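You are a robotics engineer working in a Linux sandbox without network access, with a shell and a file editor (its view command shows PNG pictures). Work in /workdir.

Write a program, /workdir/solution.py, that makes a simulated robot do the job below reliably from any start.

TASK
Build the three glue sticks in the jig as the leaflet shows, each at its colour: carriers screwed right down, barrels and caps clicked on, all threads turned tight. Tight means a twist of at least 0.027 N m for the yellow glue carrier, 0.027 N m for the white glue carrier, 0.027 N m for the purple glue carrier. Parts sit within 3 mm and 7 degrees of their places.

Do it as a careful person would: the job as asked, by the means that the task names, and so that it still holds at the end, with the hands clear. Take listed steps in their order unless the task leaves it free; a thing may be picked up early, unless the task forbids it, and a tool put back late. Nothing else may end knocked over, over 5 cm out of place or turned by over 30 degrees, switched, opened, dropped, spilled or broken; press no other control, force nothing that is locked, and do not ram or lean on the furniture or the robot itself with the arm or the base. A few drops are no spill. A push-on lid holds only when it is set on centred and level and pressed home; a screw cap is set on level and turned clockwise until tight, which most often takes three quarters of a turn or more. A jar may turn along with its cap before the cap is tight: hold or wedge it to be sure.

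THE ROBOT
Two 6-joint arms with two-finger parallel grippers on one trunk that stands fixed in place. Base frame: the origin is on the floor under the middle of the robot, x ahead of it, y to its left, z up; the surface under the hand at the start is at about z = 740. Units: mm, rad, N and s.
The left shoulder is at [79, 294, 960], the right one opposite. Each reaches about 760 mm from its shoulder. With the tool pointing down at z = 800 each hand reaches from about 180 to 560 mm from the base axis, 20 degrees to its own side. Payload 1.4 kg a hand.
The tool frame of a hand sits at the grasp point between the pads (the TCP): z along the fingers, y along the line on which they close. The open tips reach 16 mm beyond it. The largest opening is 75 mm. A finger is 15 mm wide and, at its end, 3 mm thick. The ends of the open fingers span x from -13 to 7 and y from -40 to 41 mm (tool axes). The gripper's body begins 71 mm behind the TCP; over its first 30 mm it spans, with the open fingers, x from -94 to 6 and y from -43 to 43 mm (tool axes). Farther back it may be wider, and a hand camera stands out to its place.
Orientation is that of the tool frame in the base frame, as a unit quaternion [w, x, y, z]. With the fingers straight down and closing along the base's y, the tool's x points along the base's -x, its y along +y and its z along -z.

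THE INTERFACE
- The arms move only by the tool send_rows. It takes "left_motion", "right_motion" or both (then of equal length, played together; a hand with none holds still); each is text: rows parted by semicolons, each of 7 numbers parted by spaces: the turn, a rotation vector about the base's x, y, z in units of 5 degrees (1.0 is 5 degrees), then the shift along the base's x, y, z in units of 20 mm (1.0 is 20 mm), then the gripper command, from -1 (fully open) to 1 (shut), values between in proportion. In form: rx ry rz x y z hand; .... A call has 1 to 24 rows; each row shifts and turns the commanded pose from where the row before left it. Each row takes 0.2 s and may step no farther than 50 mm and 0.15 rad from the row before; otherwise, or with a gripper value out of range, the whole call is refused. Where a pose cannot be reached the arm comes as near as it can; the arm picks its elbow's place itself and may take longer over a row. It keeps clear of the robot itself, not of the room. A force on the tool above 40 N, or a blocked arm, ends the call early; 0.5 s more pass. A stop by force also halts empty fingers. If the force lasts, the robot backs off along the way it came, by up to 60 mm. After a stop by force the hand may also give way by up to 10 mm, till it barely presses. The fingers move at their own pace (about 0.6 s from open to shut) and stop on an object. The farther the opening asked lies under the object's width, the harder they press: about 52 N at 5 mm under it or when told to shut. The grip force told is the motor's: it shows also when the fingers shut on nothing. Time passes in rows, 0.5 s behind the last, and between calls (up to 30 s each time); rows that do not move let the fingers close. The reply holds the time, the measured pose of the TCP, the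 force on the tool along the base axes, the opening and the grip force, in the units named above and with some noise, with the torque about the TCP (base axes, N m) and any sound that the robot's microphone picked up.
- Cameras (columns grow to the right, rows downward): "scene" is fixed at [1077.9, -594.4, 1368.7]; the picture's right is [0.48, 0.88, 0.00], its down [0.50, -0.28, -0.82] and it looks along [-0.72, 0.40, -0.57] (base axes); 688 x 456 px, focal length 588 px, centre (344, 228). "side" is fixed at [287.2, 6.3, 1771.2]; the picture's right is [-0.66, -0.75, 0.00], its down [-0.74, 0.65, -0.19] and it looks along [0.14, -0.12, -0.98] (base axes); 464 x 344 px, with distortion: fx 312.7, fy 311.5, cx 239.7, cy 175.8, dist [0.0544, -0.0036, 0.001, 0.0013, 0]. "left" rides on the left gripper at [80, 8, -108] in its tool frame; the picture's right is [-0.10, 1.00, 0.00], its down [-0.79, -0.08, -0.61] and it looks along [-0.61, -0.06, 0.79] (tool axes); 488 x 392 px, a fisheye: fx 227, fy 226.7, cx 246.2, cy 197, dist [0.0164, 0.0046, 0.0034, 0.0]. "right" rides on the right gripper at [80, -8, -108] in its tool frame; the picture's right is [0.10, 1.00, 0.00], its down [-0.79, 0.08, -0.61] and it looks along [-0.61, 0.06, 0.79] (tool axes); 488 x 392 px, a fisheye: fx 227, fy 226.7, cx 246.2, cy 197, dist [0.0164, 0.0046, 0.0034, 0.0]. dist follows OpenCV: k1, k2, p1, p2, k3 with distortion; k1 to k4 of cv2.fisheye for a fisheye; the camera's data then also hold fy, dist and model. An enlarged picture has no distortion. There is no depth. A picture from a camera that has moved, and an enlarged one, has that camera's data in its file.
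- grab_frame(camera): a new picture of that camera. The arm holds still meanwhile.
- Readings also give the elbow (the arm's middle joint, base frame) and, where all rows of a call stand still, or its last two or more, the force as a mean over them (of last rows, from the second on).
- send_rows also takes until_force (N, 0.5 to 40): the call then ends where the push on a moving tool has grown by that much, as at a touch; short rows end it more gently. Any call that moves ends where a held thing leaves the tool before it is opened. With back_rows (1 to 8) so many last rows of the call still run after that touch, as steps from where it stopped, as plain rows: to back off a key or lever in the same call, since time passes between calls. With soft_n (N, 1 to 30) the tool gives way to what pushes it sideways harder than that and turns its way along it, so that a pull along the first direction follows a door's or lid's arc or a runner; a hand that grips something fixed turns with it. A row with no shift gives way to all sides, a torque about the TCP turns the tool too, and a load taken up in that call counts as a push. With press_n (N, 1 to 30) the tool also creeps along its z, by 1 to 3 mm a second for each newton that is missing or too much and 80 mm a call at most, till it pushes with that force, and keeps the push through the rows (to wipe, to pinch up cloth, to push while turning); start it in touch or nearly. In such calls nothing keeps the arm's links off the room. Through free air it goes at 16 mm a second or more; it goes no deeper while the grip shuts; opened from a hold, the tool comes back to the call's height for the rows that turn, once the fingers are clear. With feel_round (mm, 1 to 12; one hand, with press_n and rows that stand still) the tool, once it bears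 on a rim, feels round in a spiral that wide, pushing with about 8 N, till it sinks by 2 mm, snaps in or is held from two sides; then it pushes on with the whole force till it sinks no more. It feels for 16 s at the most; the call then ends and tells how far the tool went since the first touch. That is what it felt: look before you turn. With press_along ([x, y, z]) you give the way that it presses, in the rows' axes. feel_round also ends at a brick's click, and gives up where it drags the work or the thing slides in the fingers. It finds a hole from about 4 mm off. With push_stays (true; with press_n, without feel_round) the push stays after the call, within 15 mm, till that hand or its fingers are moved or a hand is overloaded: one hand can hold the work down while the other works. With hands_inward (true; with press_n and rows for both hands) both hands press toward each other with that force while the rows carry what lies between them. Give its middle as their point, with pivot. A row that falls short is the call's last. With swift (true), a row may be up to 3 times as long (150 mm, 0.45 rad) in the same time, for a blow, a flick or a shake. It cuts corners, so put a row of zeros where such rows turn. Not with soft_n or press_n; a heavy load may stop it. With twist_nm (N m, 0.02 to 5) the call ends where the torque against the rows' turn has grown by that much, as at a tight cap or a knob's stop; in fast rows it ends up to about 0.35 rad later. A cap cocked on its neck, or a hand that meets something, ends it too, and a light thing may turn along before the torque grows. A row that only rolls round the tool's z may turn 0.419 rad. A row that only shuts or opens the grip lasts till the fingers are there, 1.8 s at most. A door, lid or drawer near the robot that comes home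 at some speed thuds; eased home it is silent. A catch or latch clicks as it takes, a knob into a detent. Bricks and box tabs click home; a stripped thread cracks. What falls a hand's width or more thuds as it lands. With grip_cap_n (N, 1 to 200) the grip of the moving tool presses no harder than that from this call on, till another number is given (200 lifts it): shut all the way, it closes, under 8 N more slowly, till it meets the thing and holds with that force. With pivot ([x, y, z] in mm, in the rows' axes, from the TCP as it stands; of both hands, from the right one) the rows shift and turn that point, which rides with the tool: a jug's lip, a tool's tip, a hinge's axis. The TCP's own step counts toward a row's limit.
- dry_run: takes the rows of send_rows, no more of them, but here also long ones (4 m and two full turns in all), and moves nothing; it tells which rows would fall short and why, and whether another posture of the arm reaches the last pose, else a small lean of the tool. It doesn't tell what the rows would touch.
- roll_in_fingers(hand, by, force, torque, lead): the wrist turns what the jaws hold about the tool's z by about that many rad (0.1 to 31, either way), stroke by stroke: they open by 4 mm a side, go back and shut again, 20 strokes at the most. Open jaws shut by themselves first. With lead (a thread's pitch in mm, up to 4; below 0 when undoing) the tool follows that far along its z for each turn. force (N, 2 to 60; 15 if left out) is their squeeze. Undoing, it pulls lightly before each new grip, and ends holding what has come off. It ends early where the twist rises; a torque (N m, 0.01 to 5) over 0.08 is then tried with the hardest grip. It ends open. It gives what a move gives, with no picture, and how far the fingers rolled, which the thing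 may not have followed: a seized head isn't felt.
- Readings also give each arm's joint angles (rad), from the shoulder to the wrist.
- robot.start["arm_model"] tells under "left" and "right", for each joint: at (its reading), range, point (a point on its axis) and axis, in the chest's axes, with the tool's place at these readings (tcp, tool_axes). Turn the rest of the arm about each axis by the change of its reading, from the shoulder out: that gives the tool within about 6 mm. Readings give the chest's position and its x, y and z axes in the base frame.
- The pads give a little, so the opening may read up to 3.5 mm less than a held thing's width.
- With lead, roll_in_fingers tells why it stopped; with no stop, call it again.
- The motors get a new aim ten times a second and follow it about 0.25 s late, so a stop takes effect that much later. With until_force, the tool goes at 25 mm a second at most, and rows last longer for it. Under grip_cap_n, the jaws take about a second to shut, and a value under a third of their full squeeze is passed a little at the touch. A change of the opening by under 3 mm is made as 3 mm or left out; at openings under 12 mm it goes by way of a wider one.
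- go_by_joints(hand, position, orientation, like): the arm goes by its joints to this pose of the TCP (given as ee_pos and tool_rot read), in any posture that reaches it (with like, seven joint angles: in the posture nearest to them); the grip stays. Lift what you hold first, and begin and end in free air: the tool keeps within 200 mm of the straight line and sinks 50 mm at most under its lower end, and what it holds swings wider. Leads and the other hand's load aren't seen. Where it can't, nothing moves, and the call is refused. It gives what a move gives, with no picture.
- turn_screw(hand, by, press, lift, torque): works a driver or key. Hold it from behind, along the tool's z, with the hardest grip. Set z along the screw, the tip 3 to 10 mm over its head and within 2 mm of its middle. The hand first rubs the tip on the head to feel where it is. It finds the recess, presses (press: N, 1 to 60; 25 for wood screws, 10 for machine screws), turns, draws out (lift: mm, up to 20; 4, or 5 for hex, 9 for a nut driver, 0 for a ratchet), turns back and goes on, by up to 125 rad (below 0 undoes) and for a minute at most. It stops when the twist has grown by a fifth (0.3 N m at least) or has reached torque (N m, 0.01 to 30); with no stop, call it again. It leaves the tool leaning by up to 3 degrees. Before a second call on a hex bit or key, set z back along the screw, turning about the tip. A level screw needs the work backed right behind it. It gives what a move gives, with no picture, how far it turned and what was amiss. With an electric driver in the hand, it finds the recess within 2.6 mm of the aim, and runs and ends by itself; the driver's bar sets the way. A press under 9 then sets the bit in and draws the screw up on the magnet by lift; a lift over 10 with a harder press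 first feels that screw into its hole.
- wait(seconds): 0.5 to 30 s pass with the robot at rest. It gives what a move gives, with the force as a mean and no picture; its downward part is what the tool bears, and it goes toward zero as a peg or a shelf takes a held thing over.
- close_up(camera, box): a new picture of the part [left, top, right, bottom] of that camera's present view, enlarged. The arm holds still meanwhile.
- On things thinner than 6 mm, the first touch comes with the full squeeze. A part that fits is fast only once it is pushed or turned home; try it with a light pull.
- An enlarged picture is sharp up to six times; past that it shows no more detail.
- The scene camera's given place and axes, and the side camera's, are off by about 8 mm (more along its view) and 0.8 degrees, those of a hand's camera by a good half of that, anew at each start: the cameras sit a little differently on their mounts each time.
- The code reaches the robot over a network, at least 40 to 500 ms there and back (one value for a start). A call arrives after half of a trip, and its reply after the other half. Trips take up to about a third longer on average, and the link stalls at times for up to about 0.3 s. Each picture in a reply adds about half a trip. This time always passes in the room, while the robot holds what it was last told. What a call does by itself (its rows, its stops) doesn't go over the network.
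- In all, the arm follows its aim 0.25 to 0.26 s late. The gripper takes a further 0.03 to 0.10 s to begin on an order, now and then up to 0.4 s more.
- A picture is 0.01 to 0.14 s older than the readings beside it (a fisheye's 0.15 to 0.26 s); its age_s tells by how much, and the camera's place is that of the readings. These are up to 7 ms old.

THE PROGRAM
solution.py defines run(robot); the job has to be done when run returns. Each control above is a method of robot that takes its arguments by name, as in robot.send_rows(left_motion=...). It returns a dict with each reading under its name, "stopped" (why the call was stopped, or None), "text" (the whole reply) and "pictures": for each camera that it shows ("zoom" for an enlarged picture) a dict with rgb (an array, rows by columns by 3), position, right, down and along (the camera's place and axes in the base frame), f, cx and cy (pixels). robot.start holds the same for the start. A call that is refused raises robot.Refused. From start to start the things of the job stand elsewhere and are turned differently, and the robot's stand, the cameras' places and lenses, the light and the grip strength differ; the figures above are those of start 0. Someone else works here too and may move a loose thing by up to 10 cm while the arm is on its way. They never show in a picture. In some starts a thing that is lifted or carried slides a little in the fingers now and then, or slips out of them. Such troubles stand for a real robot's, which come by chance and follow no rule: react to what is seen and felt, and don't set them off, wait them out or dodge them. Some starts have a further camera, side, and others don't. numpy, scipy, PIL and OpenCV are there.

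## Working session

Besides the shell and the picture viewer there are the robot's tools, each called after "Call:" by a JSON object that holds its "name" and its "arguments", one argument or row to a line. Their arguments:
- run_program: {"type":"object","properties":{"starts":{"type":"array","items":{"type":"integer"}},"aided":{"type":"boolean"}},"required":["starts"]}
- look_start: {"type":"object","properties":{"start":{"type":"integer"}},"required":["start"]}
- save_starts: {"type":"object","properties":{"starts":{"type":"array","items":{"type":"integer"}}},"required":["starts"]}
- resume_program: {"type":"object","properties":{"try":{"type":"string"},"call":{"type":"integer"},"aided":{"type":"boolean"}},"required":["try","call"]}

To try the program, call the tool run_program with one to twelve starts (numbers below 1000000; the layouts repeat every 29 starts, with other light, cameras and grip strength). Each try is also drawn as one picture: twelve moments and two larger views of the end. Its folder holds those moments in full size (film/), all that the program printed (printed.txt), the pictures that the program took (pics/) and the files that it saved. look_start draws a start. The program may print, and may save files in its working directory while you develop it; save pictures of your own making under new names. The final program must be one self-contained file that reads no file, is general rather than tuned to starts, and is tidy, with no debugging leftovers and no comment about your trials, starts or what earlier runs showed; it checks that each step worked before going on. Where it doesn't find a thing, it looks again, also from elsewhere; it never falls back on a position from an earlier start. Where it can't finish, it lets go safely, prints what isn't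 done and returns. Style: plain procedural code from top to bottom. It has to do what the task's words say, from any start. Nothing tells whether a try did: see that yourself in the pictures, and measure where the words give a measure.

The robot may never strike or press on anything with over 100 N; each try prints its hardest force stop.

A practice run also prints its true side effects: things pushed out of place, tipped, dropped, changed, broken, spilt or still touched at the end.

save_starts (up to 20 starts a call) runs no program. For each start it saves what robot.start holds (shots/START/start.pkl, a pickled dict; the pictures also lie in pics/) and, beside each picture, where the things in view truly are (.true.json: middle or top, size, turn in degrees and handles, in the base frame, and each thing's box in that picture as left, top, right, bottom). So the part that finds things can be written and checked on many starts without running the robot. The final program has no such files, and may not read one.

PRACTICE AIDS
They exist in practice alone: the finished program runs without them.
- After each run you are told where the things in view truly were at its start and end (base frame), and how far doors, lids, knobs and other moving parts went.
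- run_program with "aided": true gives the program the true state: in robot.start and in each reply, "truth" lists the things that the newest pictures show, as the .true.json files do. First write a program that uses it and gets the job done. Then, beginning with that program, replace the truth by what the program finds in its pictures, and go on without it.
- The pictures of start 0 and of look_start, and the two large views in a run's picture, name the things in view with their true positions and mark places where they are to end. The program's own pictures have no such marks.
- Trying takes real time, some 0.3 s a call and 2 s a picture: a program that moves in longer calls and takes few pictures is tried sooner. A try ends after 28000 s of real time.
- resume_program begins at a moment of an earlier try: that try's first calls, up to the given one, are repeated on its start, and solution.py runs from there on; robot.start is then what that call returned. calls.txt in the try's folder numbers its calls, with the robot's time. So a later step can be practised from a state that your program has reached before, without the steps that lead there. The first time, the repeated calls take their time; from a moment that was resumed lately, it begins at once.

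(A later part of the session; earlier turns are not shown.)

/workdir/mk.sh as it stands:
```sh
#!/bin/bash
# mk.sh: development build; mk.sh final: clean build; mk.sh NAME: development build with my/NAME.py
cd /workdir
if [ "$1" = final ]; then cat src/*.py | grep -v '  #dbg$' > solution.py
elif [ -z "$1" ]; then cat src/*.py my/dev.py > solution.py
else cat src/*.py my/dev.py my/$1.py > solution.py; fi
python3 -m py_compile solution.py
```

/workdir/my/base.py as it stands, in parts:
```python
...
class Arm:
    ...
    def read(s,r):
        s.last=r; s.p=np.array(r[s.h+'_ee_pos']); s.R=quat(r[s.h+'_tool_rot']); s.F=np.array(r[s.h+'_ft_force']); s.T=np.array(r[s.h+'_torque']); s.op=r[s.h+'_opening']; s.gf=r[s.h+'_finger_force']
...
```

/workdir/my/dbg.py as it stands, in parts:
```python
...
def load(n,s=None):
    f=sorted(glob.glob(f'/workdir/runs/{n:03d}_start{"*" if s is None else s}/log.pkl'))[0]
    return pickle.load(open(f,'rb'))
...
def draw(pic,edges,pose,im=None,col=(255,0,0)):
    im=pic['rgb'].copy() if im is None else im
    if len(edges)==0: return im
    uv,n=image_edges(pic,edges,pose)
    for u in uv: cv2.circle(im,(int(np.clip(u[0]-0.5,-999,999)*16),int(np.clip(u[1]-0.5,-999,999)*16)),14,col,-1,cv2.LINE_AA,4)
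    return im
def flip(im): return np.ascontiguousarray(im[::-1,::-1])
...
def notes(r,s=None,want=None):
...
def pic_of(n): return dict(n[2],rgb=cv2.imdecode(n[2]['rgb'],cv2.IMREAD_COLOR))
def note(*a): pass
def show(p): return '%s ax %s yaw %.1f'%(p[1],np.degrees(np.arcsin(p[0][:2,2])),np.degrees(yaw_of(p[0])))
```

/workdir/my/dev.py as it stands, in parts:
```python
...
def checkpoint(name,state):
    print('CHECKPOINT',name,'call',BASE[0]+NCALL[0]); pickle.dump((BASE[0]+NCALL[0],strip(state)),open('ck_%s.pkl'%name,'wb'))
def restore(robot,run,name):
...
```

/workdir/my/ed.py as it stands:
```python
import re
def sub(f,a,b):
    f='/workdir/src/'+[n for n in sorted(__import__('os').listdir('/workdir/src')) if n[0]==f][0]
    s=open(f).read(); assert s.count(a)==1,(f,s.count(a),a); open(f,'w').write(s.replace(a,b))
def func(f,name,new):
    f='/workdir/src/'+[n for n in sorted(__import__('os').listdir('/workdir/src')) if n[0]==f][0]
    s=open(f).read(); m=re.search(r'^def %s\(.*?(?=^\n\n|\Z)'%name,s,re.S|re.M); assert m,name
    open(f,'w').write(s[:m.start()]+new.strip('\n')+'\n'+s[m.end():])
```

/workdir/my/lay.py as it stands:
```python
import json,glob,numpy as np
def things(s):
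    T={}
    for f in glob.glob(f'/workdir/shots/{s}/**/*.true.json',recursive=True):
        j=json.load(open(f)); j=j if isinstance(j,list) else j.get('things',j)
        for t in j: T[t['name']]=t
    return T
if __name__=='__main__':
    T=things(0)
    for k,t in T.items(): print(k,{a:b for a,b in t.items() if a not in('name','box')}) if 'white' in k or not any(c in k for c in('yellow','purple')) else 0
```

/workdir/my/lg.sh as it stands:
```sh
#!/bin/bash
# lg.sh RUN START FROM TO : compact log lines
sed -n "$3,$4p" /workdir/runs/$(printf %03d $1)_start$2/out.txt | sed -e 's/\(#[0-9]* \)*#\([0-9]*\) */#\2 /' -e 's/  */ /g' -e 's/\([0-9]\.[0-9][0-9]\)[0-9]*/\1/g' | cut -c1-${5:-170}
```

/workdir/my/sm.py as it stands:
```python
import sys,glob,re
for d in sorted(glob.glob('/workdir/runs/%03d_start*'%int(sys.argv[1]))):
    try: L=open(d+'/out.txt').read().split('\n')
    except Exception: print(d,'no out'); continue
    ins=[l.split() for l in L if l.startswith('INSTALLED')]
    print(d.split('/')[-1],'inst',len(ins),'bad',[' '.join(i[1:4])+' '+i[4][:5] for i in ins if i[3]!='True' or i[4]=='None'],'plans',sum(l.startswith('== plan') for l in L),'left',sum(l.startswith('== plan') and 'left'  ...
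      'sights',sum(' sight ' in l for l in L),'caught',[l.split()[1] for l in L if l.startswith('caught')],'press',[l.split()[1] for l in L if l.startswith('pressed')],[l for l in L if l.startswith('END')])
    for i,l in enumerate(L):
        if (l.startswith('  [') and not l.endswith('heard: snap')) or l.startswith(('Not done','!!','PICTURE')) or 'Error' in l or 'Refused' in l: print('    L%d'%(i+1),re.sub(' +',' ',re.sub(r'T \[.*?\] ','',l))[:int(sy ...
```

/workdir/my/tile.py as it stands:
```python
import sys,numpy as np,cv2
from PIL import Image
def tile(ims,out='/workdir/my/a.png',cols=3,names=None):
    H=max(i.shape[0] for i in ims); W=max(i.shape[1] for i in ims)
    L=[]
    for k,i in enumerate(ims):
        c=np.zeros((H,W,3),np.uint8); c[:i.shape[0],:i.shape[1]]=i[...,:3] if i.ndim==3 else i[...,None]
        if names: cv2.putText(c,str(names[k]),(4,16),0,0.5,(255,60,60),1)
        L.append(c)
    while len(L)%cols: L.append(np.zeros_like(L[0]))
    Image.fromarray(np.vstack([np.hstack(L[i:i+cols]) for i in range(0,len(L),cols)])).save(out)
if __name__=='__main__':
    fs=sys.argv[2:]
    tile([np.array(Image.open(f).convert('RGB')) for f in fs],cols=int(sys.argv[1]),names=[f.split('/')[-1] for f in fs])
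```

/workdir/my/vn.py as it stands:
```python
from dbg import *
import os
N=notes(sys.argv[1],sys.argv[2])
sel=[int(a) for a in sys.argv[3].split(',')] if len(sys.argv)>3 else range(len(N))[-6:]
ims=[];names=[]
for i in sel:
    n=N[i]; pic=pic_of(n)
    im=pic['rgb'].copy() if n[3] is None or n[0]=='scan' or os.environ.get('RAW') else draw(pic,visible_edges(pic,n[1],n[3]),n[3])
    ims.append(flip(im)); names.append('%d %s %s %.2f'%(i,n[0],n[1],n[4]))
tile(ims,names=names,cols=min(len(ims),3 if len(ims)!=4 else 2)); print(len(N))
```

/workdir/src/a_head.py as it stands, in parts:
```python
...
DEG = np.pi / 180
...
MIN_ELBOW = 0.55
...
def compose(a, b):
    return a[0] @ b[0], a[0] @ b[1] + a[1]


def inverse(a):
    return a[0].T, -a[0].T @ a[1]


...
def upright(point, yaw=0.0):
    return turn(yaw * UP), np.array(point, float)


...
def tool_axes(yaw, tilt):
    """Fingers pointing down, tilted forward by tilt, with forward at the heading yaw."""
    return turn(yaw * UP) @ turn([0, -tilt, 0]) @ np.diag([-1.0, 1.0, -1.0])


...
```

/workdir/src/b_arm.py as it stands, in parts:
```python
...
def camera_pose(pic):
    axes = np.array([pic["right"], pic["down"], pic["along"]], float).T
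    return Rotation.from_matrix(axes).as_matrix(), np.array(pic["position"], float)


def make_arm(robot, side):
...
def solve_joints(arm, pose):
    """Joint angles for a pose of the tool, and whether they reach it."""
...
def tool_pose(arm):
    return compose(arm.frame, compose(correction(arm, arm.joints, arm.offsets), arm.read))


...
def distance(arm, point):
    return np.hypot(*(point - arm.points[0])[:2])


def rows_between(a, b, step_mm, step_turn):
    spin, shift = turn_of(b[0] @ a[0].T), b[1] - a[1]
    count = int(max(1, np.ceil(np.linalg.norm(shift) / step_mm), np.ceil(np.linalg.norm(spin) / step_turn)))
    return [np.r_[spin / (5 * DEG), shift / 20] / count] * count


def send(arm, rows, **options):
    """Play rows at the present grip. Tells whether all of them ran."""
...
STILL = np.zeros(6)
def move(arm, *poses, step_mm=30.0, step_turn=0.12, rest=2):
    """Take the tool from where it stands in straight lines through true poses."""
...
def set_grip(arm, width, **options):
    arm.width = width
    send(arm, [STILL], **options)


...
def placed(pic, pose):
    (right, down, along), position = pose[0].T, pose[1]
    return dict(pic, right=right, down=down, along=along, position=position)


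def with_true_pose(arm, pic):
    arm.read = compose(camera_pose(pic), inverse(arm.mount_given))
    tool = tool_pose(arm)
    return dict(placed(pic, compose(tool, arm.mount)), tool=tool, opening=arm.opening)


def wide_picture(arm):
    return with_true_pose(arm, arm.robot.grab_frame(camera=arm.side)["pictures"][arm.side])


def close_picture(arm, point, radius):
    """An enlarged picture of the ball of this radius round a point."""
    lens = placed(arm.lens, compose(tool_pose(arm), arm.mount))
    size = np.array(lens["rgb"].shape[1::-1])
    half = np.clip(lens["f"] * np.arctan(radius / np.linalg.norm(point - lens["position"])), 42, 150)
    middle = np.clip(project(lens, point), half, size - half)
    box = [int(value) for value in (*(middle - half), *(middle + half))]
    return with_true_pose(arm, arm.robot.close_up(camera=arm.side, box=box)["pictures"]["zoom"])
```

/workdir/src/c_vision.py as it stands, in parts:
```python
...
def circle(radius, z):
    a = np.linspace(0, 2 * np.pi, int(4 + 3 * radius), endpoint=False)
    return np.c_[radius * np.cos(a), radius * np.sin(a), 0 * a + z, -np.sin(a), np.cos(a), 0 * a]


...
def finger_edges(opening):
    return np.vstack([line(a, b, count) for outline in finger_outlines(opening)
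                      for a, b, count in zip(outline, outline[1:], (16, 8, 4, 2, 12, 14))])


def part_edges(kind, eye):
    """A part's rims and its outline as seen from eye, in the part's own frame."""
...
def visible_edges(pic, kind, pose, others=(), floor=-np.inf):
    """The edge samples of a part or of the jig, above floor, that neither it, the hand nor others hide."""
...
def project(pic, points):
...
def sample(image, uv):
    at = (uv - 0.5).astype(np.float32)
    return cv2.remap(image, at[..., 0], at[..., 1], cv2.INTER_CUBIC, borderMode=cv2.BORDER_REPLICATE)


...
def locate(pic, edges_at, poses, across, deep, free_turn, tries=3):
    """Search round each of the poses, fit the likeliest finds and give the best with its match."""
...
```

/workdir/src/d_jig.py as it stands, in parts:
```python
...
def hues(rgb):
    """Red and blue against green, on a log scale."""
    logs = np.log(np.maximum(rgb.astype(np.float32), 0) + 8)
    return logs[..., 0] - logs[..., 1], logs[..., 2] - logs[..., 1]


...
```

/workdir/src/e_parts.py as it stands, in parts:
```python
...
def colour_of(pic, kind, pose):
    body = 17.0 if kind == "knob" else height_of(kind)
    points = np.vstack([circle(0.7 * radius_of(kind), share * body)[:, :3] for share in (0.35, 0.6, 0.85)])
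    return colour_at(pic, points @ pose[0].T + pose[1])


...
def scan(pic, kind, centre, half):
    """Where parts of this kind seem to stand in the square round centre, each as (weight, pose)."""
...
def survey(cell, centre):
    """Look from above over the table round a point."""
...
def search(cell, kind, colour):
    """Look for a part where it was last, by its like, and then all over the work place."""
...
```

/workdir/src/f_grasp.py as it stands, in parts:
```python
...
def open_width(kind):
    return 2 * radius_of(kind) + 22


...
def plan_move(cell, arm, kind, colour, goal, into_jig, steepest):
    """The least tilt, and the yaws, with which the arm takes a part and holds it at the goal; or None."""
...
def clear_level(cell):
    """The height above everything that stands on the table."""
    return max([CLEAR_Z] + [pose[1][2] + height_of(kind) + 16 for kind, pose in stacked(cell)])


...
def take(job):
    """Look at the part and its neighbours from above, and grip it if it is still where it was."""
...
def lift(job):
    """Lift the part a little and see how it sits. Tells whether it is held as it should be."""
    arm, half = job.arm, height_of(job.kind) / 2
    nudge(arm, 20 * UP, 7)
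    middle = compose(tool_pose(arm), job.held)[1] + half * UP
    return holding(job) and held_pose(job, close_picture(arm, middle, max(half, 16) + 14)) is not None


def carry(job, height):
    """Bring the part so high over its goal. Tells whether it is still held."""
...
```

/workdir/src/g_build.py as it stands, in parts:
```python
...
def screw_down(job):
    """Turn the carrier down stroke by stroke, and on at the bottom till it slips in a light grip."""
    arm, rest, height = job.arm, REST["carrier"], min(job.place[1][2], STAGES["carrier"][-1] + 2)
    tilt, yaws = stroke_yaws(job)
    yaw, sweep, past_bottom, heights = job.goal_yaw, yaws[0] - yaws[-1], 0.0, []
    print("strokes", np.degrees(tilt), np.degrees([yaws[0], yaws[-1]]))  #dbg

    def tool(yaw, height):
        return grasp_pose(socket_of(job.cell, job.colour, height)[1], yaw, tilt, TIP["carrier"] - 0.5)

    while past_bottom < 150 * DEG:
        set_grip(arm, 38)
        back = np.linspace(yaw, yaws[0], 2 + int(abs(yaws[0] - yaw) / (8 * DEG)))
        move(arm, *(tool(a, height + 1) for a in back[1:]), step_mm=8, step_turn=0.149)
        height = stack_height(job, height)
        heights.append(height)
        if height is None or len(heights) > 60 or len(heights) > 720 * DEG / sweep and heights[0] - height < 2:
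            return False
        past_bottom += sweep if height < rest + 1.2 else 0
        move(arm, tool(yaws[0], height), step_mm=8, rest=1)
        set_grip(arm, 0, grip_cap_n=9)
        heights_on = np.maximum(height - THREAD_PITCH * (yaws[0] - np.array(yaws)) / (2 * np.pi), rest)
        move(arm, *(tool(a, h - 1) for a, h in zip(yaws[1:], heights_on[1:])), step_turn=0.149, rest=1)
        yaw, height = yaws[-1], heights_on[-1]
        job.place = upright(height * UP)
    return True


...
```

```bash
cd /workdir && python3 - <<'E'
s=open('my/sm.py').read()
s=s.replace("    for i,l in enumerate(L):\n        if (","    shown=0\n    for i,l in enumerate(L):\n        if shown<9 and ((").replace("'Refused' in l: print(","'Refused' in l) or l.startswith('Not done'): shown+=1; print(")
open('my/sm.py','w').write(s)
E
my/lg.sh 29 12 131 134 520; echo; my/lg.sh 29 14 15 24 330; my/lg.sh 29 14 96 120 150;  my/lg.sh 29 14 150 167 150
```

```text
INSTALLED carrier white True 19.89
CHECKPOINT carrier_purple call 349
== plan carrier purple left [ 15. -4.59 -54.06] [318.87 -57.16 743.95] t 573.0
 [352 583s] send_rows l {} [234.2, 381.0, 913.4] F [1.5, 0.9, 1.7] T [-0.04, 0.03, -0.01] op 45.9 0.0 left hand out of reach, approached as far as the arm can: row 10 (row 10: the arm would meet the robot's body; short by 6.0 mm and 0.01 rad)

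#8 seen right [('barrel', 'purple', 113, [577.0, -487.0, 744.0]), ('barrel', 'white', 101, [551.0, -338.0, 744.0]), ('barrel', 'yellow', 113, [565.0, -413.0, 744.0]), ('cap', 'purple', 59, [449.0, -434.0, 744.0]), ('cap', 'white', 47, [436.0, -360.0, 744.0]), ('cap', 'yellow', 59, [463.0, -508.0, 744.0])]
#17 seen right [('carrier', 'purple', 50, [479.0, 271.0, 744.0]), ('carrier', 'white', 50, [454.0, 200.0, 744.0]), ('carrier', 'yellow', 47, [428.0, 128.0, 744.0]), ('core', 'purple', 80, [605.0, 145.0, 744.0]), ('core', 'white', 76, [630.0, 216.0, 744.0]), ('core', 'yellow', 73, [579.0, 74.0, 744.0]), ('knob', 'purple', 65, [55
CHECKPOINT knob_white call 63
== plan knob white right [30. 40.47 -0.08] [ 557.2 -105.86 753.61] t 89.2
#18 seen right []
!! gone ('knob', 'white')
#27 seen right [('carrier', 'purple', 50, [479.0, 272.0, 744.0]), ('carrier', 'white', 49, [454.0, 200.0, 744.0]), ('carrier', 'yellow', 48, [428.0, 129.0, 744.0]), ('core', 'purple', 80, [605.0, 146.0, 744.0]), ('core', 'white', 72, [631.0, 217.0, 744.0]), ('core', 'yellow', 75, [579.0, 75.0, 744.0]), ('knob', 'purple', 69, [55
== plan knob white right [30. 40.3 -0.08] [ 557.2 -105.86 753.61] t 104.3
#28 seen right []
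!! gone ('knob', 'white')
INSTALLED knob purple True 0.29
CHECKPOINT carrier_yellow call 265
== plan carrier yellow right [25. 49.28 28.91] [555.51 -26.28 770.84] t 390.2
#141 seen right [('carrier', 'white', 50, [453.0, 201.0, 744.0]), ('carrier', 'yellow', 45, [427.0, 129.0, 744.0])]
#142 gauge carrier [425.02 128.59 744.4 ] ax [-0.17 -0.26] yaw -0.0 0.79
#143 gauge carrier [424.03 128.71 745.61] ax [-0.23 -0.31] yaw 0.0 0.73
gripped carrier yellow held [ 7.27 0. 21.52] ax [-25.07 -0.01] yaw -49.2 y 0.68 opening 23.4
#144 lifted [ 6.83 0.14 22.97] ax [-24.88 -0.21] yaw -48.3 0.77
#146 sight [-1.27 -5.15 74.56] lean [0.06 0.18] yaw -20.5 m 0.99 0.99 held [ 6.94 0.19 22.63] F [-8.3 -4.3 -0.9]
#148 sight [ 1.03 -0.03 71.04] lean [-0.06 0.04] yaw -20.5 m 0.98 1.00 held [ 6.98 0.13 22.57] F [-5.7 -3.5 -0.5]
#150 sight [-2.24 -1.09 62.76] lean [0.59 0.46] yaw -20.4 m 0.95 0.95 held [ 7.08 0.17 22.51] F [7.3 3.8 0.1]
#152 sight [ 1.76 1.41 74.03] lean [-0.04 0.1 ] yaw -20.4 m 0.99 0.99 held [ 7.03 0.11 22.48] F [-6.6 -3.8 0.2]
#154 sight [-2.63 -0.87 61.51] lean [0.72 0.59] yaw -20.5 m 0.91 0.94 held [ 7.15 0.13 22.34] F [6.5 2.7 0. ]
#156 sight [-0.28 0.29 68.93] lean [-0.11 0.19] yaw -20.4 m 0.95 0.97 held [ 7.09 0.11 22.46] F [ 0.4 -1. -1.5]
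#158 sight [ 0.23 0.59 68.56] lean [-0.2 0.28] yaw -20.5 m 0.97 0.94 held [ 7.2 0.08 22.24] F [ 0.7 0.1 -0.4]
#160 sight [-0.09 0.4 63.12] lean [-0.09 0.39] yaw -20.5 m 0.94 0.95 held [ 7.23 0.06 22.21] F [ 0.8 1.6 -0.1]
#162 sight [ 0.44 0.71 55.49] lean [-0.16 0.36] yaw -20.5 m 0.90 0.91 held [ 7.37 0.11 22.02] F [1.4 0.4 1.4]
#164 sight [-0.01 0.17 44.45] lean [-0.01 0.54] yaw -20.4 m 0.86 0.91 held [ 7.42 0.03 21.96] F [6.2 3.5 2.2]
strokes 35.0 [ 84.93 -27.07]
#166 free carrier [-0.43 -0.55 44.71] lean [-0.09 0.33] m 0.84 0.89
#168 free carrier [-2.38 5.41 17.97] lean [-0. -0.02] m 0.84 0.13
#170 free carrier [ 1.02 4.6 20.89] lean [ 0.06 -0.02] m 0.84 0.15
INSTALLED carrier yellow False None
!! lost carrier yellow [561.18 -30.3 824.82] 37.6
#179 seen right [('core', 'purple', 78, [603.0, 144.0, 744.0]), ('core', 'yellow', 75, [578.0, 73.0, 744.0]), ('knob', 'white', 48, [503.0, 101.0, 744
#275 sight [-1.3 0.17 65.91] lean [-0.01 -0.21] yaw -18.5 m 0.96 0.97 held [ 0.87 0.2 20.63] F [-1.5 -1.1 0.1]
#277 sight [ 0.44 0.64 65.66] lean [-0.2 -0.27] yaw -18.5 m 0.97 0.96 held [ 0.85 0.16 20.63] F [-5.7 -1.5 -0.3]
#279 sight [-1.63 0.36 52.54] lean [ 0.09 -0.27] yaw -18.5 m 0.91 0.93 held [ 0.94 0.12 20.54] F [ 1.9 -0.5 1.2]
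#281 sight [ 0.46 0.88 46.18] lean [ 0.02 -0.32] yaw -18.5 m 0.91 0.99 held [ 1. 0.17 20.44] F [-4.3 -1. 0.4]
strokes 14.99 [ 92.81 -67.19]
#283 free carrier [-0.43 0.39 44.1 ] lean [-0.13 -0.25] m 0.91 0.95
#285 free carrier [-0.09 0.09 41.28] lean [ 0.03 -0.16] m 0.90 0.95
#287 free carrier [-0.09 0.09 38.15] lean [-0.02 -0.23] m 0.90 0.88
#289 free carrier [ 0.01 0.4 34.8 ] lean [-0.18 -0.29] m 0.89 0.87
#291 free carrier [-0.06 0.2 31.79] lean [ 0.03 -0.21] m 0.92 0.90
#293 free carrier [-0. -0.35 29.19] lean [ 0.06 -0.03] m 0.91 0.84
#295 free carrier [ 0.05 0.26 25.6 ] lean [-0.15 -0.25] m 0.93 0.88
#297 free carrier [ 0.16 -0.1 27.44] lean [0.21 0.19] m 0.92 0.87
#299 free carrier [ 0.46 -0.73 24.63] lean [-0.02 -0.04] m 0.89 0.53
#301 free carrier [-2.65 3.37 23.58] lean [-0.04 -0.01] m 0.84 0.30
#303 free carrier [-1.68 1.71 21.46] lean [-0.08 0.02] m 0.87 0.31
INSTALLED carrier purple False None
!! lost carrier purple [ 557.6 -191.63 799.27] 37.9
```

```bash
cd /workdir && grep -n "" runs/029_start14/calls_full.txt | awk -F'[][]' '{split($2,a," "); if (a[1]>=294 && a[1]<=312) print}' | sed 's/send_rows r//; s/  */ /g' | cut -c1-150; cd my && python3 vn.py 29 14 18,166,168,295,297,301
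```

```text
140: [295 430s] {} [566.7, -10.4, 830.3] F [6.2, 3.5, 2.2] T [-0.04, 0.1, 0.04] op 23.4 15.0 
141: [297 432s] {} [566.7, -11.5, 829.6] F [4.4, 2.7, 0.6] T [-0.03, 0.05, 0.01] op 38.4 0.2 
142: [298 435s] {} [570.4, -15.7, 829.4] F [-7.3, -2.2, 0.3] T [-0.05, 0.0, -0.02] op 38.4 0.0 
143: [300 437s] {} [571.8, -17.8, 829.7] F [-7.9, -2.6, -0.3] T [-0.04, -0.04, 0.03] op 38.4 0.0 
144: [301 438s] {'grip_cap_n': 9} [570.7, -17.8, 828.8] F [5.8, 2.2, 1.6] T [-0.09, 0.0, -0.05] op 23.8 8.4 
145: [302 442s] {} [573.4, -3.5, 829.3] F [-8.9, -6.4, 0.3] T [-0.05, -0.11, 0.01] op 23.7 7.2 
146: [303 443s] {} [568.0, -6.0, 823.4] F [-5.8, -4.7, -0.6] T [0.02, -0.05, -0.05] op 37.6 0.1 
147: [304 447s] {} [571.7, -17.0, 825.8] F [-10.0, -3.6, -0.8] T [0.01, -0.03, -0.03] op 37.6 0.2 
148: [306 449s] {} [573.3, -16.4, 827.5] F [-9.7, -3.0, 0.4] T [0.0, -0.03, 0.01] op 37.6 0.1 
149: [307 450s] {} [572.2, -16.4, 836.8] F [-6.3, -1.7, 0.3] T [-0.02, -0.06, -0.01] op 37.6 0.1 
150: [309 452s] {} [571.9, -16.4, 836.9] F [-6.5, -2.9, -0.8] T [-0.03, -0.04, -0.01] op 46.6 0.1 
151: [310 456s] {} [435.7, -89.8, 1098.2] F [-2.7, -1.7, -1.8] T [0.01, -0.03, 0.0] op 74.7 0.0 
604
```

View /workdir/my/a.png

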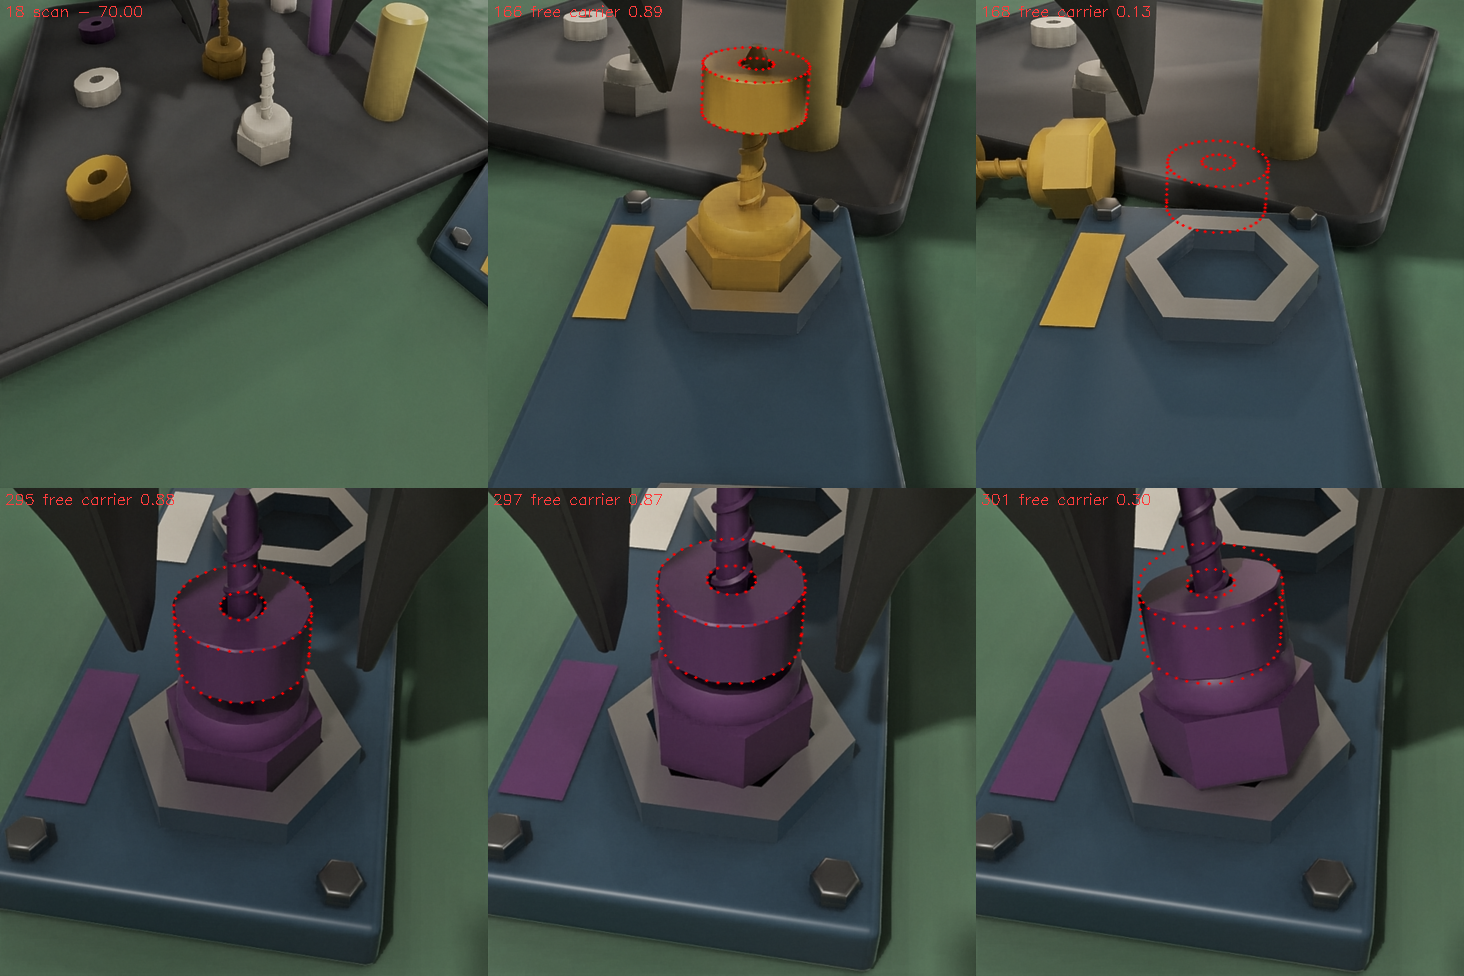

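```bash
cd /workdir && python3 - <<'E'
import sys,re; sys.path.insert(0,'my')
from dbg import *
N=notes(29,14)
a,b=N[289][2]['call'],N[299][2]['call']
for l in open('runs/029_start14/calls_full.txt'):
    n=int(re.search(r'\[(\d+) ',l)[1])
    if a<=n<=b: print(re.sub(r' +',' ',l.replace('send_rows r','').replace('{}',''))[:110].rstrip())
n=N[18]; pic=pic_of(n); centre,half=n[3],n[4]
print(centre, pic['tool'][1], pic['position'], pic['f'])
for yaw in (0,15,30,40,45):
  for dz in (0,):
    pose,m=locate(pic,lambda at:visible_edges(pic,'knob',at),[upright(centre,yaw*DEG)],12,12,[.01,.01,.2]); print(yaw,show(pose),m)
print([(w,show(p)) for w,p in scan(pic,'knob',centre,half)])
pts=np.vstack([circle(0.7*13.5,s*17)[:,:3] for s in(.35,.6,.85)])+pose[1]
r,b=hues(sample(pic['rgb'],project(pic,pts)[None])[0]); print(np.percentile(r,[10,50,90]),np.percentile(b,[10,50,90]),colour_of(pic,'knob',pose))
E
```

```text
 [483 688s] [574.3, -177.4, 813.7] F [2.8, 0.4, -0.1] T [0.05, 0.02, -0.03] op 37.9 0.0
 [484 690s] {'grip_cap_n': 9} [573.9, -176.6, 814.1] F [-0.3, -0.1, -0.2] T [-0.01, 0.01, -0.03] op 23.4 11.2
 [485 695s] [571.2, -172.6, 808.8] F [-7.4, -1.5, 2.8] T [-0.01, 0.08, 0.02] op 23.4 11.5
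 [486 696s] [571.4, -172.6, 805.3] F [4.7, 1.1, -0.2] T [0.0, 0.01, -0.01] op 38.4 0.0
 [487 702s] [575.8, -177.5, 811.4] F [2.9, 0.9, 0.6] T [-0.05, -0.04, -0.02] op 38.4 0.1
 [489 704s] [571.6, -178.9, 807.1] F [10.7, 3.1, -0.4] T [0.0, 0.08, -0.04] op 38.4 0.1
 [490 706s] {'grip_cap_n': 9} [572.6, -178.0, 808.3] F [5.6, 2.1, 0.9] T [-0.04, 0.04, 0.01] op 23.8 8.6
 [491 710s] [571.7, -171.2, 805.1] F [-3.6, -1.4, 1.2] T [0.02, 0.01, 0.01] op 23.8 9.1
 [492 712s] [572.6, -171.7, 804.1] F [-6.4, -2.3, 0.4] T [0.0, 0.02, 0.01] op 37.9 0.1
 [493 717s] [574.4, -178.1, 806.1] F [2.4, 1.0, -0.2] T [-0.01, -0.07, -0.01] op 37.9 0.0
 [495 718s] [572.4, -179.2, 804.3] F [2.4, 1.7, -1.6] T [-0.01, -0.03, -0.01] op 37.9 0.1
 [496 721s] {'grip_cap_n': 9} [572.5, -178.8, 805.7] F [6.4, 0.4, 2.1] T [-0.06, 0.05, -0.01] op 23.8 12.0
 [497 726s] [571.7, -170.9, 802.3] F [-7.3, -1.4, 0.7] T [0.04, 0.0, 0.0] op 23.8 11.8
 [498 727s] [572.4, -171.4, 802.3] F [-4.6, -0.8, -0.5] T [-0.02, 0.02, 0.03] op 37.8 0.0
 [499 732s] [574.2, -178.6, 802.5] F [-7.2, -0.3, 0.7] T [0.01, -0.03, -0.02] op 37.8 0.2
 [501 734s] [571.1, -178.3, 798.4] F [7.0, 1.3, 0.7] T [-0.02, 0.02, -0.05] op 37.8 0.1
 [502 736s] {'grip_cap_n': 9} [572.3, -178.1, 799.6] F [-1.4, -0.2, -0.2] T [0.02, -0.03, -0.01] op 23.4 22.0
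 [503 741s] [571.8, -171.8, 799.4] F [-7.5, -1.9, 0.2] T [-0.01, 0.0, 0.0] op 23.6 11.7
 [504 742s] [573.1, -171.4, 799.6] F [-5.2, -0.8, -0.5] T [0.02, -0.01, 0.02] op 37.6 0.1
 [505 747s] [571.8, -178.3, 798.6] F [1.6, 0.6, 0.6] T [0.0, -0.01, 0.01] op 37.6 0.1
 [507 749s] [573.0, -177.9, 805.2] F [8.5, 1.3, -0.4] T [0.03, 0.06, 0.0] op 37.6 0.0
 [508 751s] {'grip_cap_n': 9} [572.6, -178.4, 804.7] F [-5.2, -0.9, -0.4] T [0.0, -0.03, -0.01] op 24.0 6.0
 [509 756s] [572.1, -172.1, 801.0] F [4.2, -0.4, 4.8] T [-0.01, 0.06, 0.08] op 23.8 5.4
 [510 757s] [573.4, -172.4, 799.1] F [-5.5, -1.5, 1.3] T [0.03, -0.01, 0.01] op 37.9 0.1
 [511 762s] [572.2, -178.9, 801.6] F [-6.9, -0.3, -0.1] T [-0.01, -0.06, -0.01] op 37.9 0.0
[504.25 101.54 744.  ] [501.11  96.57 863.36] [416.32   5.72 913.54] 362.6
0 [512.17  93.62 757.1 ] ax [ 0.06 -0.03] yaw 3.1 0.2037037037037037
15 [503.37  86.03 750.11] ax [ 0.02 -0.01] yaw 15.4 0.19135802469135801
30 [511.77  93.28 757.52] ax [ 0.04 -0.06] yaw 41.0 0.23529411764705882
40 [511.64  93.21 757.68] ax [ 0.05 -0.09] yaw 41.5 0.23529411764705882
45 [511.72  93.27 757.55] ax [ 0.06 -0.08] yaw 41.8 0.23529411764705882
[]
[0.   0.01 0.02] [-0.04 -0.03 -0.01] white
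```

```bash
cd /workdir && grep -n "plan knob white\|plan knob yellow" runs/029_start14/out.txt | tail -n 5 | cut -c1-120; grep "^  \[6[3-6] " runs/029_start14/calls_full.txt | cut -c1-200; python3 - <<'E'
import sys,re; sys.path.insert(0,'my')
from dbg import *
N=notes(29,14)
ims=[]
for i in (18,28):
    n=N[i]; pic=pic_of(n); centre,half=n[3],n[4]
    print(pic['cx'],pic['cy'],pic['along'],pic['tool'][0][:,2],pic['opening'],pic.get('age_s'),pic.get('model'))
    pose=upright(centre,40*DEG)
    im=draw(pic,part_edges('knob',pose[0].T@(pic['position']-centre)),pose)
    im=draw(pic,finger_edges(pic['opening']),pic['tool'],im,(0,255,0))
    ims.append(flip(im))
tile(ims,names=['18','28'],cols=2)
E
```

```text
42:== plan knob white right [30.   40.39 -0.08] [ 557.2  -105.86  753.61] t 179.0
46:== plan knob white right [30.   40.13 -0.08] [ 557.2  -105.86  753.61] t 194.0
50:== plan knob yellow left [ 20.   -19.96 -42.66] [457.26 -65.73 741.21] t 204.7
57:== plan knob yellow right [25.   17.58 -0.08] [557.31 -25.86 753.61] t 249.0
178:== plan knob white right [30.   40.63 -0.12] [ 557.4  -107.45  751.54] t 862.5
  [64 100s] send_rows r {} [508.3, 114.3, 875.5] F [-7.6, -7.9, -0.3] T [0.08, -0.06, 0.05] op 49.0 0.0  
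  [66 104s] send_rows r {} [373.3, -5.5, 1109.1] F [2.0, 3.1, 3.0] T [-0.05, 0.03, -0.02] op 75.0 0.1  
206.6 472.0 [ 0.66  0.65 -0.38] [ 0.38  0.32 -0.87] 49.0 0.225 None
219.0 472.1 [ 0.67  0.65 -0.37] [ 0.39  0.33 -0.86] 49.0 0.229 None
```

View /workdir/my/a.png

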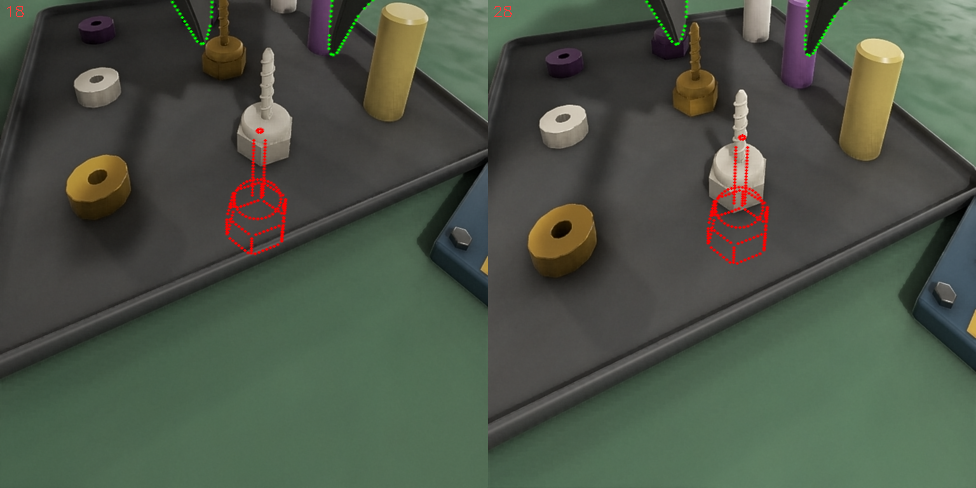

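```bash
cd /workdir && python3 - <<'E'
import sys; sys.path.insert(0,'my')
from ed import *
func('b','with_true_pose','''
def still_picture(arm, box=None):
    """A picture of the hand's camera, or of a box in its view, taken when the arm has come to rest."""
    for _ in range(5):
        before = arm.read[1]
        reply = arm.robot.close_up(camera=arm.side, box=box) if box else arm.robot.grab_frame(camera=arm.side)
        pic = reply["pictures"]["zoom" if box else arm.side]
        arm.read = compose(camera_pose(pic), inverse(arm.mount_given))
        if np.linalg.norm(arm.read[1] - before) < 1.0:
            break
        print("moving", arm.read[1] - before)  #dbg
        send(arm, [STILL] * 2)
    tool = tool_pose(arm)
    return dict(placed(pic, compose(tool, arm.mount)), tool=tool, opening=arm.opening)
''')
sub('b','''def wide_picture(arm):
    return with_true_pose(arm, arm.robot.grab_frame(camera=arm.side)["pictures"][arm.side])


''','')
sub('b','''    box = [int(value) for value in (*(middle - half), *(middle + half))]
    return with_true_pose(arm, arm.robot.close_up(camera=arm.side, box=box)["pictures"]["zoom"])
''','''    return still_picture(arm, [int(value) for value in (*(middle - half), *(middle + half))])
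''')
sub('d','wide_picture(arm)','still_picture(arm)')
sub('g','''        move(arm, *(tool(a, h - 1) for a, h in zip(yaws[1:], heights_on[1:])), step_turn=0.149, rest=1)
''','''        move(arm, tool(yaws[0], height - 2), *(tool(a, h - 3) for a, h in zip(yaws[1:], heights_on[1:])), step_turn=0.075)
''')
E
cat > my/e_drop.py <<'E'
import re
def body(robot):
    cell=restore(robot,'026_start0','knob_white'); arm=cell.left
    for y in (280,130):
      for tilt in (0,15,30):
        for yaw in (0,-45,-80,45):
            out=[]
            for z in (765,830,890,950):
                a=(tool_axes(yaw*DEG,tilt*DEG),np.array([400.,y,z]))
                rows=rows_between(arm.read,a,5000,10)+[np.r_[0,0,0,-0.5,0,0]]*23
                t=robot.dry_run(left_motion='; '.join(' '.join('%.4f'%v for v in (*r,-1)) for r in rows))['text']
                m=re.search(r'row (\d+)',t)
                out.append((400-10*(int(m[1])-1),'body' if 'body' in t else 'other') if m else None)
            print('MAP',y,tilt,yaw,out)
    print(t)
    arm=cell.right
    spots=iter([(350,-60),(360,-330),(370,-200),(330,-130),(560,-330),(350,-260),(420,-30),(380,-380)])
    for kind,colour in [('knob','white'),('carrier','yellow'),('core','yellow'),('cap','white'),('cap','purple'),('barrel','white'),('cap','yellow'),('barrel','purple')]:
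        job=plan_move(cell,arm,kind,colour,upright([*next(spots),744]),False,40*DEG)
        if job and take(job) and lift(job):
            carry(job,clear_level(cell)-744); set_grip(arm,open_width(kind)); send(arm,[STILL]*5)
            cell.last_seen[kind,colour]=tool_pose(arm)[1]
    survey(cell,np.array([380,-200,0.]))
    pic=still_picture(arm); note('wide','-',pic,None,0)
    for t in robot.reply['truth']: print('TRUTH',{k:v for k,v in t.items() if k!='box'})
    checkpoint('dropped',cell)
E
./mk.sh e_drop
```

```text
(no output)
```

Call:
{"name": "resume_program", "arguments": {
  "try": "026_start0",
  "call": 63,
  "aided": true
}}

```text
start 0: the program ran to its end; ended at 279 s after 221 calls; force stops 0; side effects: none; picture: runs/030_start0/film.png
truly, at the start (base frame, mm): yellow twist knob middle [476.0, 78.0, 774.0], turned -111.0 degrees; yellow glue core middle [523.0, -21.0, 778.0], turned -111.0 degrees; white twist knob middle [449.0, 8.0, 774.0], turned -111.0 degrees; white glue core middle [578.0, 118.0, 778.0], turned -111.0 degrees; purple twist knob middle [503.0, 147.0, 774.0], turned -111.0 degrees; purple glue core middle [550.0, 49.0, 778.0], turned -111.0 degrees; yellow glue carrier middle [374.0, 37.0, 750.0], turned -111.0 degrees; yellow stick barrel middle [500.0, -552.0, 786.0], turned -103.0 degrees; yellow sample cap middle [371.0, -599.0, 758.0], turned -103.0 degrees; white glue carrier middle [401.0, 107.0, 750.0], turned -111.0 degrees; white stick barrel middle [516.0, -479.0, 786.0], turned -103.0 degrees; white sample cap middle [404.0, -453.0, 758.0], turned -103.0 degrees; purple glue carrier middle [429.0, 177.0, 750.0], turned -111.0 degrees; purple stick barrel middle [483.0, -625.0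, 786.0], turned -103.0 degrees; purple sample cap middle [388.0, -526.0, 758.0], turned -103.0 degrees; kitting tray middle [476.0, 78.0, 745.0], turned -111.0 degrees
truly, at the end (base frame, mm): yellow twist knob middle [476.0, 78.0, 774.0], turned -111.0 degrees; yellow glue core middle [343.0, -233.0, 752.0], turned -44.0 degrees; white twist knob middle [355.0, -64.0, 771.0], turned -111.0 degrees; white glue core middle [578.0, 118.0, 778.0], turned -111.0 degrees; purple twist knob middle [503.0, 147.0, 774.0], turned -111.0 degrees; purple glue core middle [550.0, 49.0, 778.0], turned -111.0 degrees; yellow glue carrier middle [384.0, -331.0, 746.0], turned 169.0 degrees; yellow stick barrel middle [500.0, -552.0, 786.0], turned -103.0 degrees; yellow sample cap middle [445.0, 17.0, 758.0], turned -21.0 degrees; white glue carrier middle [401.0, 107.0, 750.0], turned -111.0 degrees; white stick barrel middle [355.0, -261.0, 782.0], turned -73.0 degrees; white sample cap middle [336.0, -132.0, 754.0], turned -46.0 degrees; purple glue carrier middle [429.0, 177.0, 750.0], turned -111.0 degrees; purple stick barrel middle [412.0, -320.0, 756.0], turned 6.0 degrees; purple sample cap middle [564.0, -332.0, 754.0], turned -72.0 degrees; kitting tray middle [476.0, 78.0, 745.0], turned -111.0 degrees
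```

```bash
cd /workdir && grep "MAP" runs/030_start0/out.txt | sed "s/'//g"; grep TRUTH runs/030_start0/out.txt | grep -v "'tilt': 0," | cut -c1-200; grep -c moving runs/030_start0/out.txt; tail -n 1 runs/030_start0/out.txt; grep -n "seen right" runs/030_start0/out.txt | tail -n 1 | cut -c1-900; cd my; python3 - <<'E'
from dbg import *
N=notes(30,0); print(len(N))
tile([flip(pic_of(N[i])['rgb']) for i in (-1,-10,-8)],names=['wide','t0','t2'],cols=3)
E
```

```text
MAP 280 0 0 [(190, body), (220, body), (200, body), None]
MAP 280 0 -45 [(200, body), (190, body), None, None]
MAP 280 0 -80 [(210, body), (200, body), (170, body), None]
MAP 280 0 45 [(200, body), (190, body), None, None]
MAP 280 15 0 [(280, body), (240, body), (240, body), (180, body)]
MAP 280 15 -45 [(240, body), (190, body), None, None]
MAP 280 15 -80 [(210, body), (200, body), (180, body), None]
MAP 280 15 45 [(260, body), (190, body), (170, body), None]
MAP 280 30 0 [(300, body), (240, body), (270, body), (240, body)]
MAP 280 30 -45 [(260, body), (200, body), (170, body), None]
MAP 280 30 -80 [(210, body), (200, body), (180, body), None]
MAP 280 30 45 [(270, body), (200, body), (180, body), None]
MAP 130 0 0 [None, None, None, (250, other)]
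MAP 130 0 -45 [(200, body), (190, body), (360, other), (370, other)]
MAP 130 0 -80 [(210, body), (200, body), (400, other), (400, other)]
MAP 130 0 45 [(200, body), (190, body), None, None]
MAP 130 15 0 [(280, body), (170, body), None, (320, other)]
MAP 130 15 -45 [(240, body), (190, body), None, (320, other)]
MAP 130 15 -80 [(210, body), (200, body), None, (320, other)]
MAP 130 15 45 [(260, body), (190, body), None, (320, other)]
MAP 130 30 0 [(300, body), (180, body), None, (370, other)]
MAP 130 30 -45 [(260, body), (200, body), (190, body), None]
MAP 130 30 -80 [(210, body), (200, body), None, None]
MAP 130 30 45 [(270, body), (200, body), (400, other), (400, other)]
TRUTH {'name': 'yellow glue core', 'centre': [343.0, -233.0, 752.0], 'size': [24.0, 24.0, 68.0], 'yaw': -44.0, 'tilt': 90, 'foot_top_z': [738.0, 766.0]}
TRUTH {'name': 'yellow sample cap', 'centre': [445.0, 17.0, 758.0], 'size': [33.0, 33.0, 29.0], 'yaw': -21.0, 'tilt': 180, 'foot_top_z': [744.0, 773.0]}
TRUTH {'name': 'purple stick barrel', 'centre': [412.0, -320.0, 756.0], 'size': [31.0, 31.0, 84.0], 'yaw': 6.0, 'tilt': 90, 'foot_top_z': [734.0, 777.0]}
0
END real 179 cpu 14 sim 273 calls 221
74:#32 #33 #34 #35 #36 #37 #38 #39 #40 seen right [('barrel', 'white', 95, [351.0, -260.0, 744.0]), ('cap', 'purple', 35, [556.0, -328.0, 744.0]), ('cap', 'white', 55, [330.0, -132.0, 744.0]), ('carrier', 'yellow', 44, [378.0, -329.0, 744.0]), ('knob', 'white', 48, [349.0, -64.0, 744.0])]
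42
```

View /workdir/my/a.png

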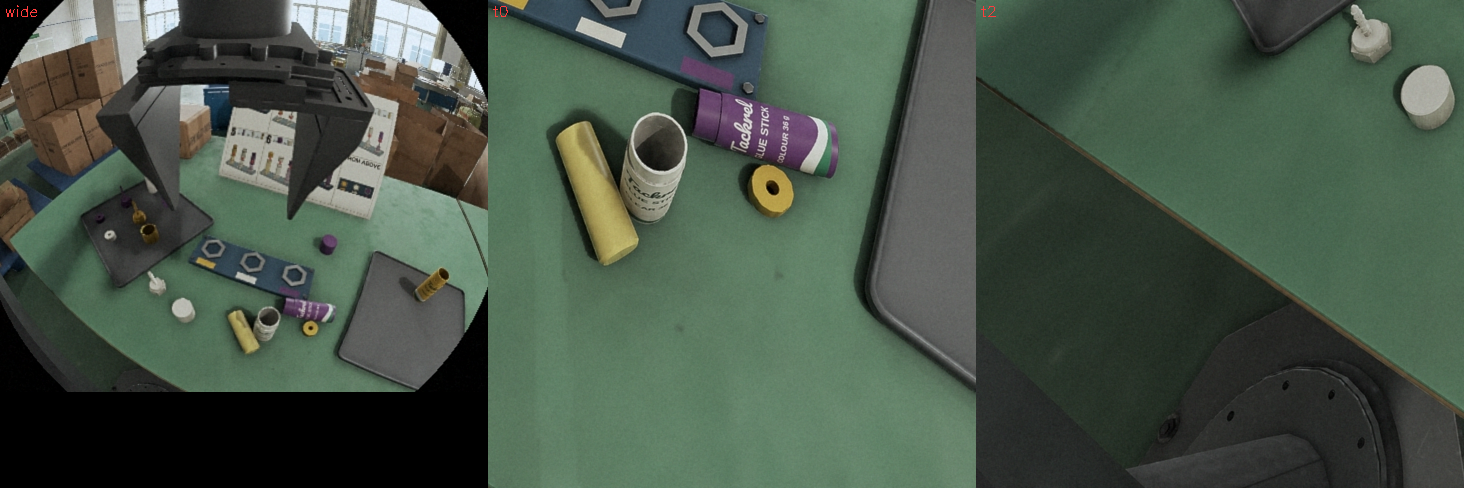

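```bash
cd /workdir && python3 - <<'E'
import sys; sys.path.insert(0,'my')
from ed import *
func('b','reachable','''
def reachable(arm, pose):
    """Whether the arm reaches the pose with its elbow bent, its wrist off its stops and its camera off the trunk."""
    eye = compose(pose, arm.mount)[1]
    if pose[1][0] < 190 or eye[0] < 200 and (eye[2] < 900 or distance(arm, eye) < 100):
        return False
    joints, reached = solve_joints(arm, compose(inverse(arm.frame), pose))
    joints -= arm.offsets
    return reached and joints[2] > MIN_ELBOW and (abs(joints - arm.limits.T)[:, 3:] > 0.08).all()
''')
E
cd my; cat reach.py | head -20; python3 - <<'E'
from dbg import *
st=pickle.load(open('/workdir/shots/0/start.pkl','rb'))
rb=SimpleNamespace(start=dict(st,text=st.get('text','')))
arm=make_arm(rb,'right'); print(np.degrees(arm.limits))
t=time.time();n=0
for z,tilts in ((752,(-40,-30,-20,40,48)),(785,(-50,-40,50,60))):
  for tilt in tilts:
    out=[]
    for r in (280,340,400,460,520,580):
        p=np.array([79+r*np.cos(.45),-294+r*np.sin(.45),z]); n+=24
        ok=[o for o in range(-180,180,15) if reachable(arm,(tool_axes(.45+o*DEG,tilt*DEG),p))]
        runs=[]; 
        for o in ok:
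            if runs and runs[-1][1]==o-15: runs[-1][1]=o
            else: runs.append([o,o])
        out.append('%d:%s'%(r,','.join('%d..%d'%tuple(a) for a in runs)))
    print(z,tilt,' | '.join(out))
print((time.time()-t)/n)
E
```

```text
from dbg import *
from lay import things
class Rb: pass
def setup(s):
    r=Rb(); r.start=pickle.load(open(f'/workdir/shots/{s}/start.pkl','rb')); return r,make_arm(r,'right'),make_arm(r,'left')
NAMES={'knob':'twist knob','carrier':'glue carrier','core':'glue core','barrel':'stick barrel','cap':'sample cap'}
if __name__=='__main__':
  for s in range(29):
    r,R,L=setup(s); T=things(s); jig=blue_plate(r.start['pictures']['scene'])
    out='%2d jig %s sock %s'%(s,jig[:2],[int(distance(R,jig+[0,y,0])) for y in(80,0,-80)])
    for k in NAMES:
        out+=' %s %s'%(k[:3],sorted(int(distance(R,np.array(T[c+' '+NAMES[k]]['centre']))) for c in COLOURS))
    print(out,R.points[0],L.points[0][:2],'side' in r.start['pictures'])
[[-148.  173.]
 [ -88.  118.]
 [   2.  175.]
 [ -88.   88.]
 [   2.  178.]
 [-118.  118.]]
752 -40 280:-135..-30,30..120 | 340:-120..-60,60..120 | 400:-120..-75,75..120 | 460:-120..-90,90..120 | 520:-120..-105,105..120 | 580:-120..-120,120..120
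752 -30 280:-120..120 | 340:-120..-30,30..120 | 400:-120..-60,60..120 | 460:-120..-90,90..120 | 520:-120..-105,105..120 | 580:
752 -20 280:-120..120 | 340:-120..120 | 400:-120..-45,45..120 | 460:-120..-75,75..120 | 520:-120..-105,105..120 | 580:
752 40 280:-90..90 | 340:-90..90 | 400:-90..90 | 460:-90..90 | 520:-75..75 | 580:-45..45
752 48 280:-75..-45,-15..75 | 340:-90..90 | 400:-90..90 | 460:-90..90 | 520:-75..75 | 580:-60..45
785 -50 280:-135..-60,60..120 | 340:-120..-75,75..120 | 400:-120..-90,90..120 | 460:-120..-105,90..120 | 520:-120..-105,105..120 | 580:-120..-120
785 -40 280:-135..-30,30..120 | 340:-120..-60,60..120 | 400:-120..-75,75..120 | 460:-120..-90,90..120 | 520:-120..-105,105..120 | 580:-120..-120,120..120
785 50 280:-75..-45,-15..75 | 340:-90..75 | 400:-90..90 | 460:-90..90 | 520:-75..75 | 580:-60..60
785 60 280:-75..-45,-15..75 | 340:-75..75 | 400:-75..75 | 460:-75..75 | 520:-75..75 | 580:-60..60
0.004755178167496199
```

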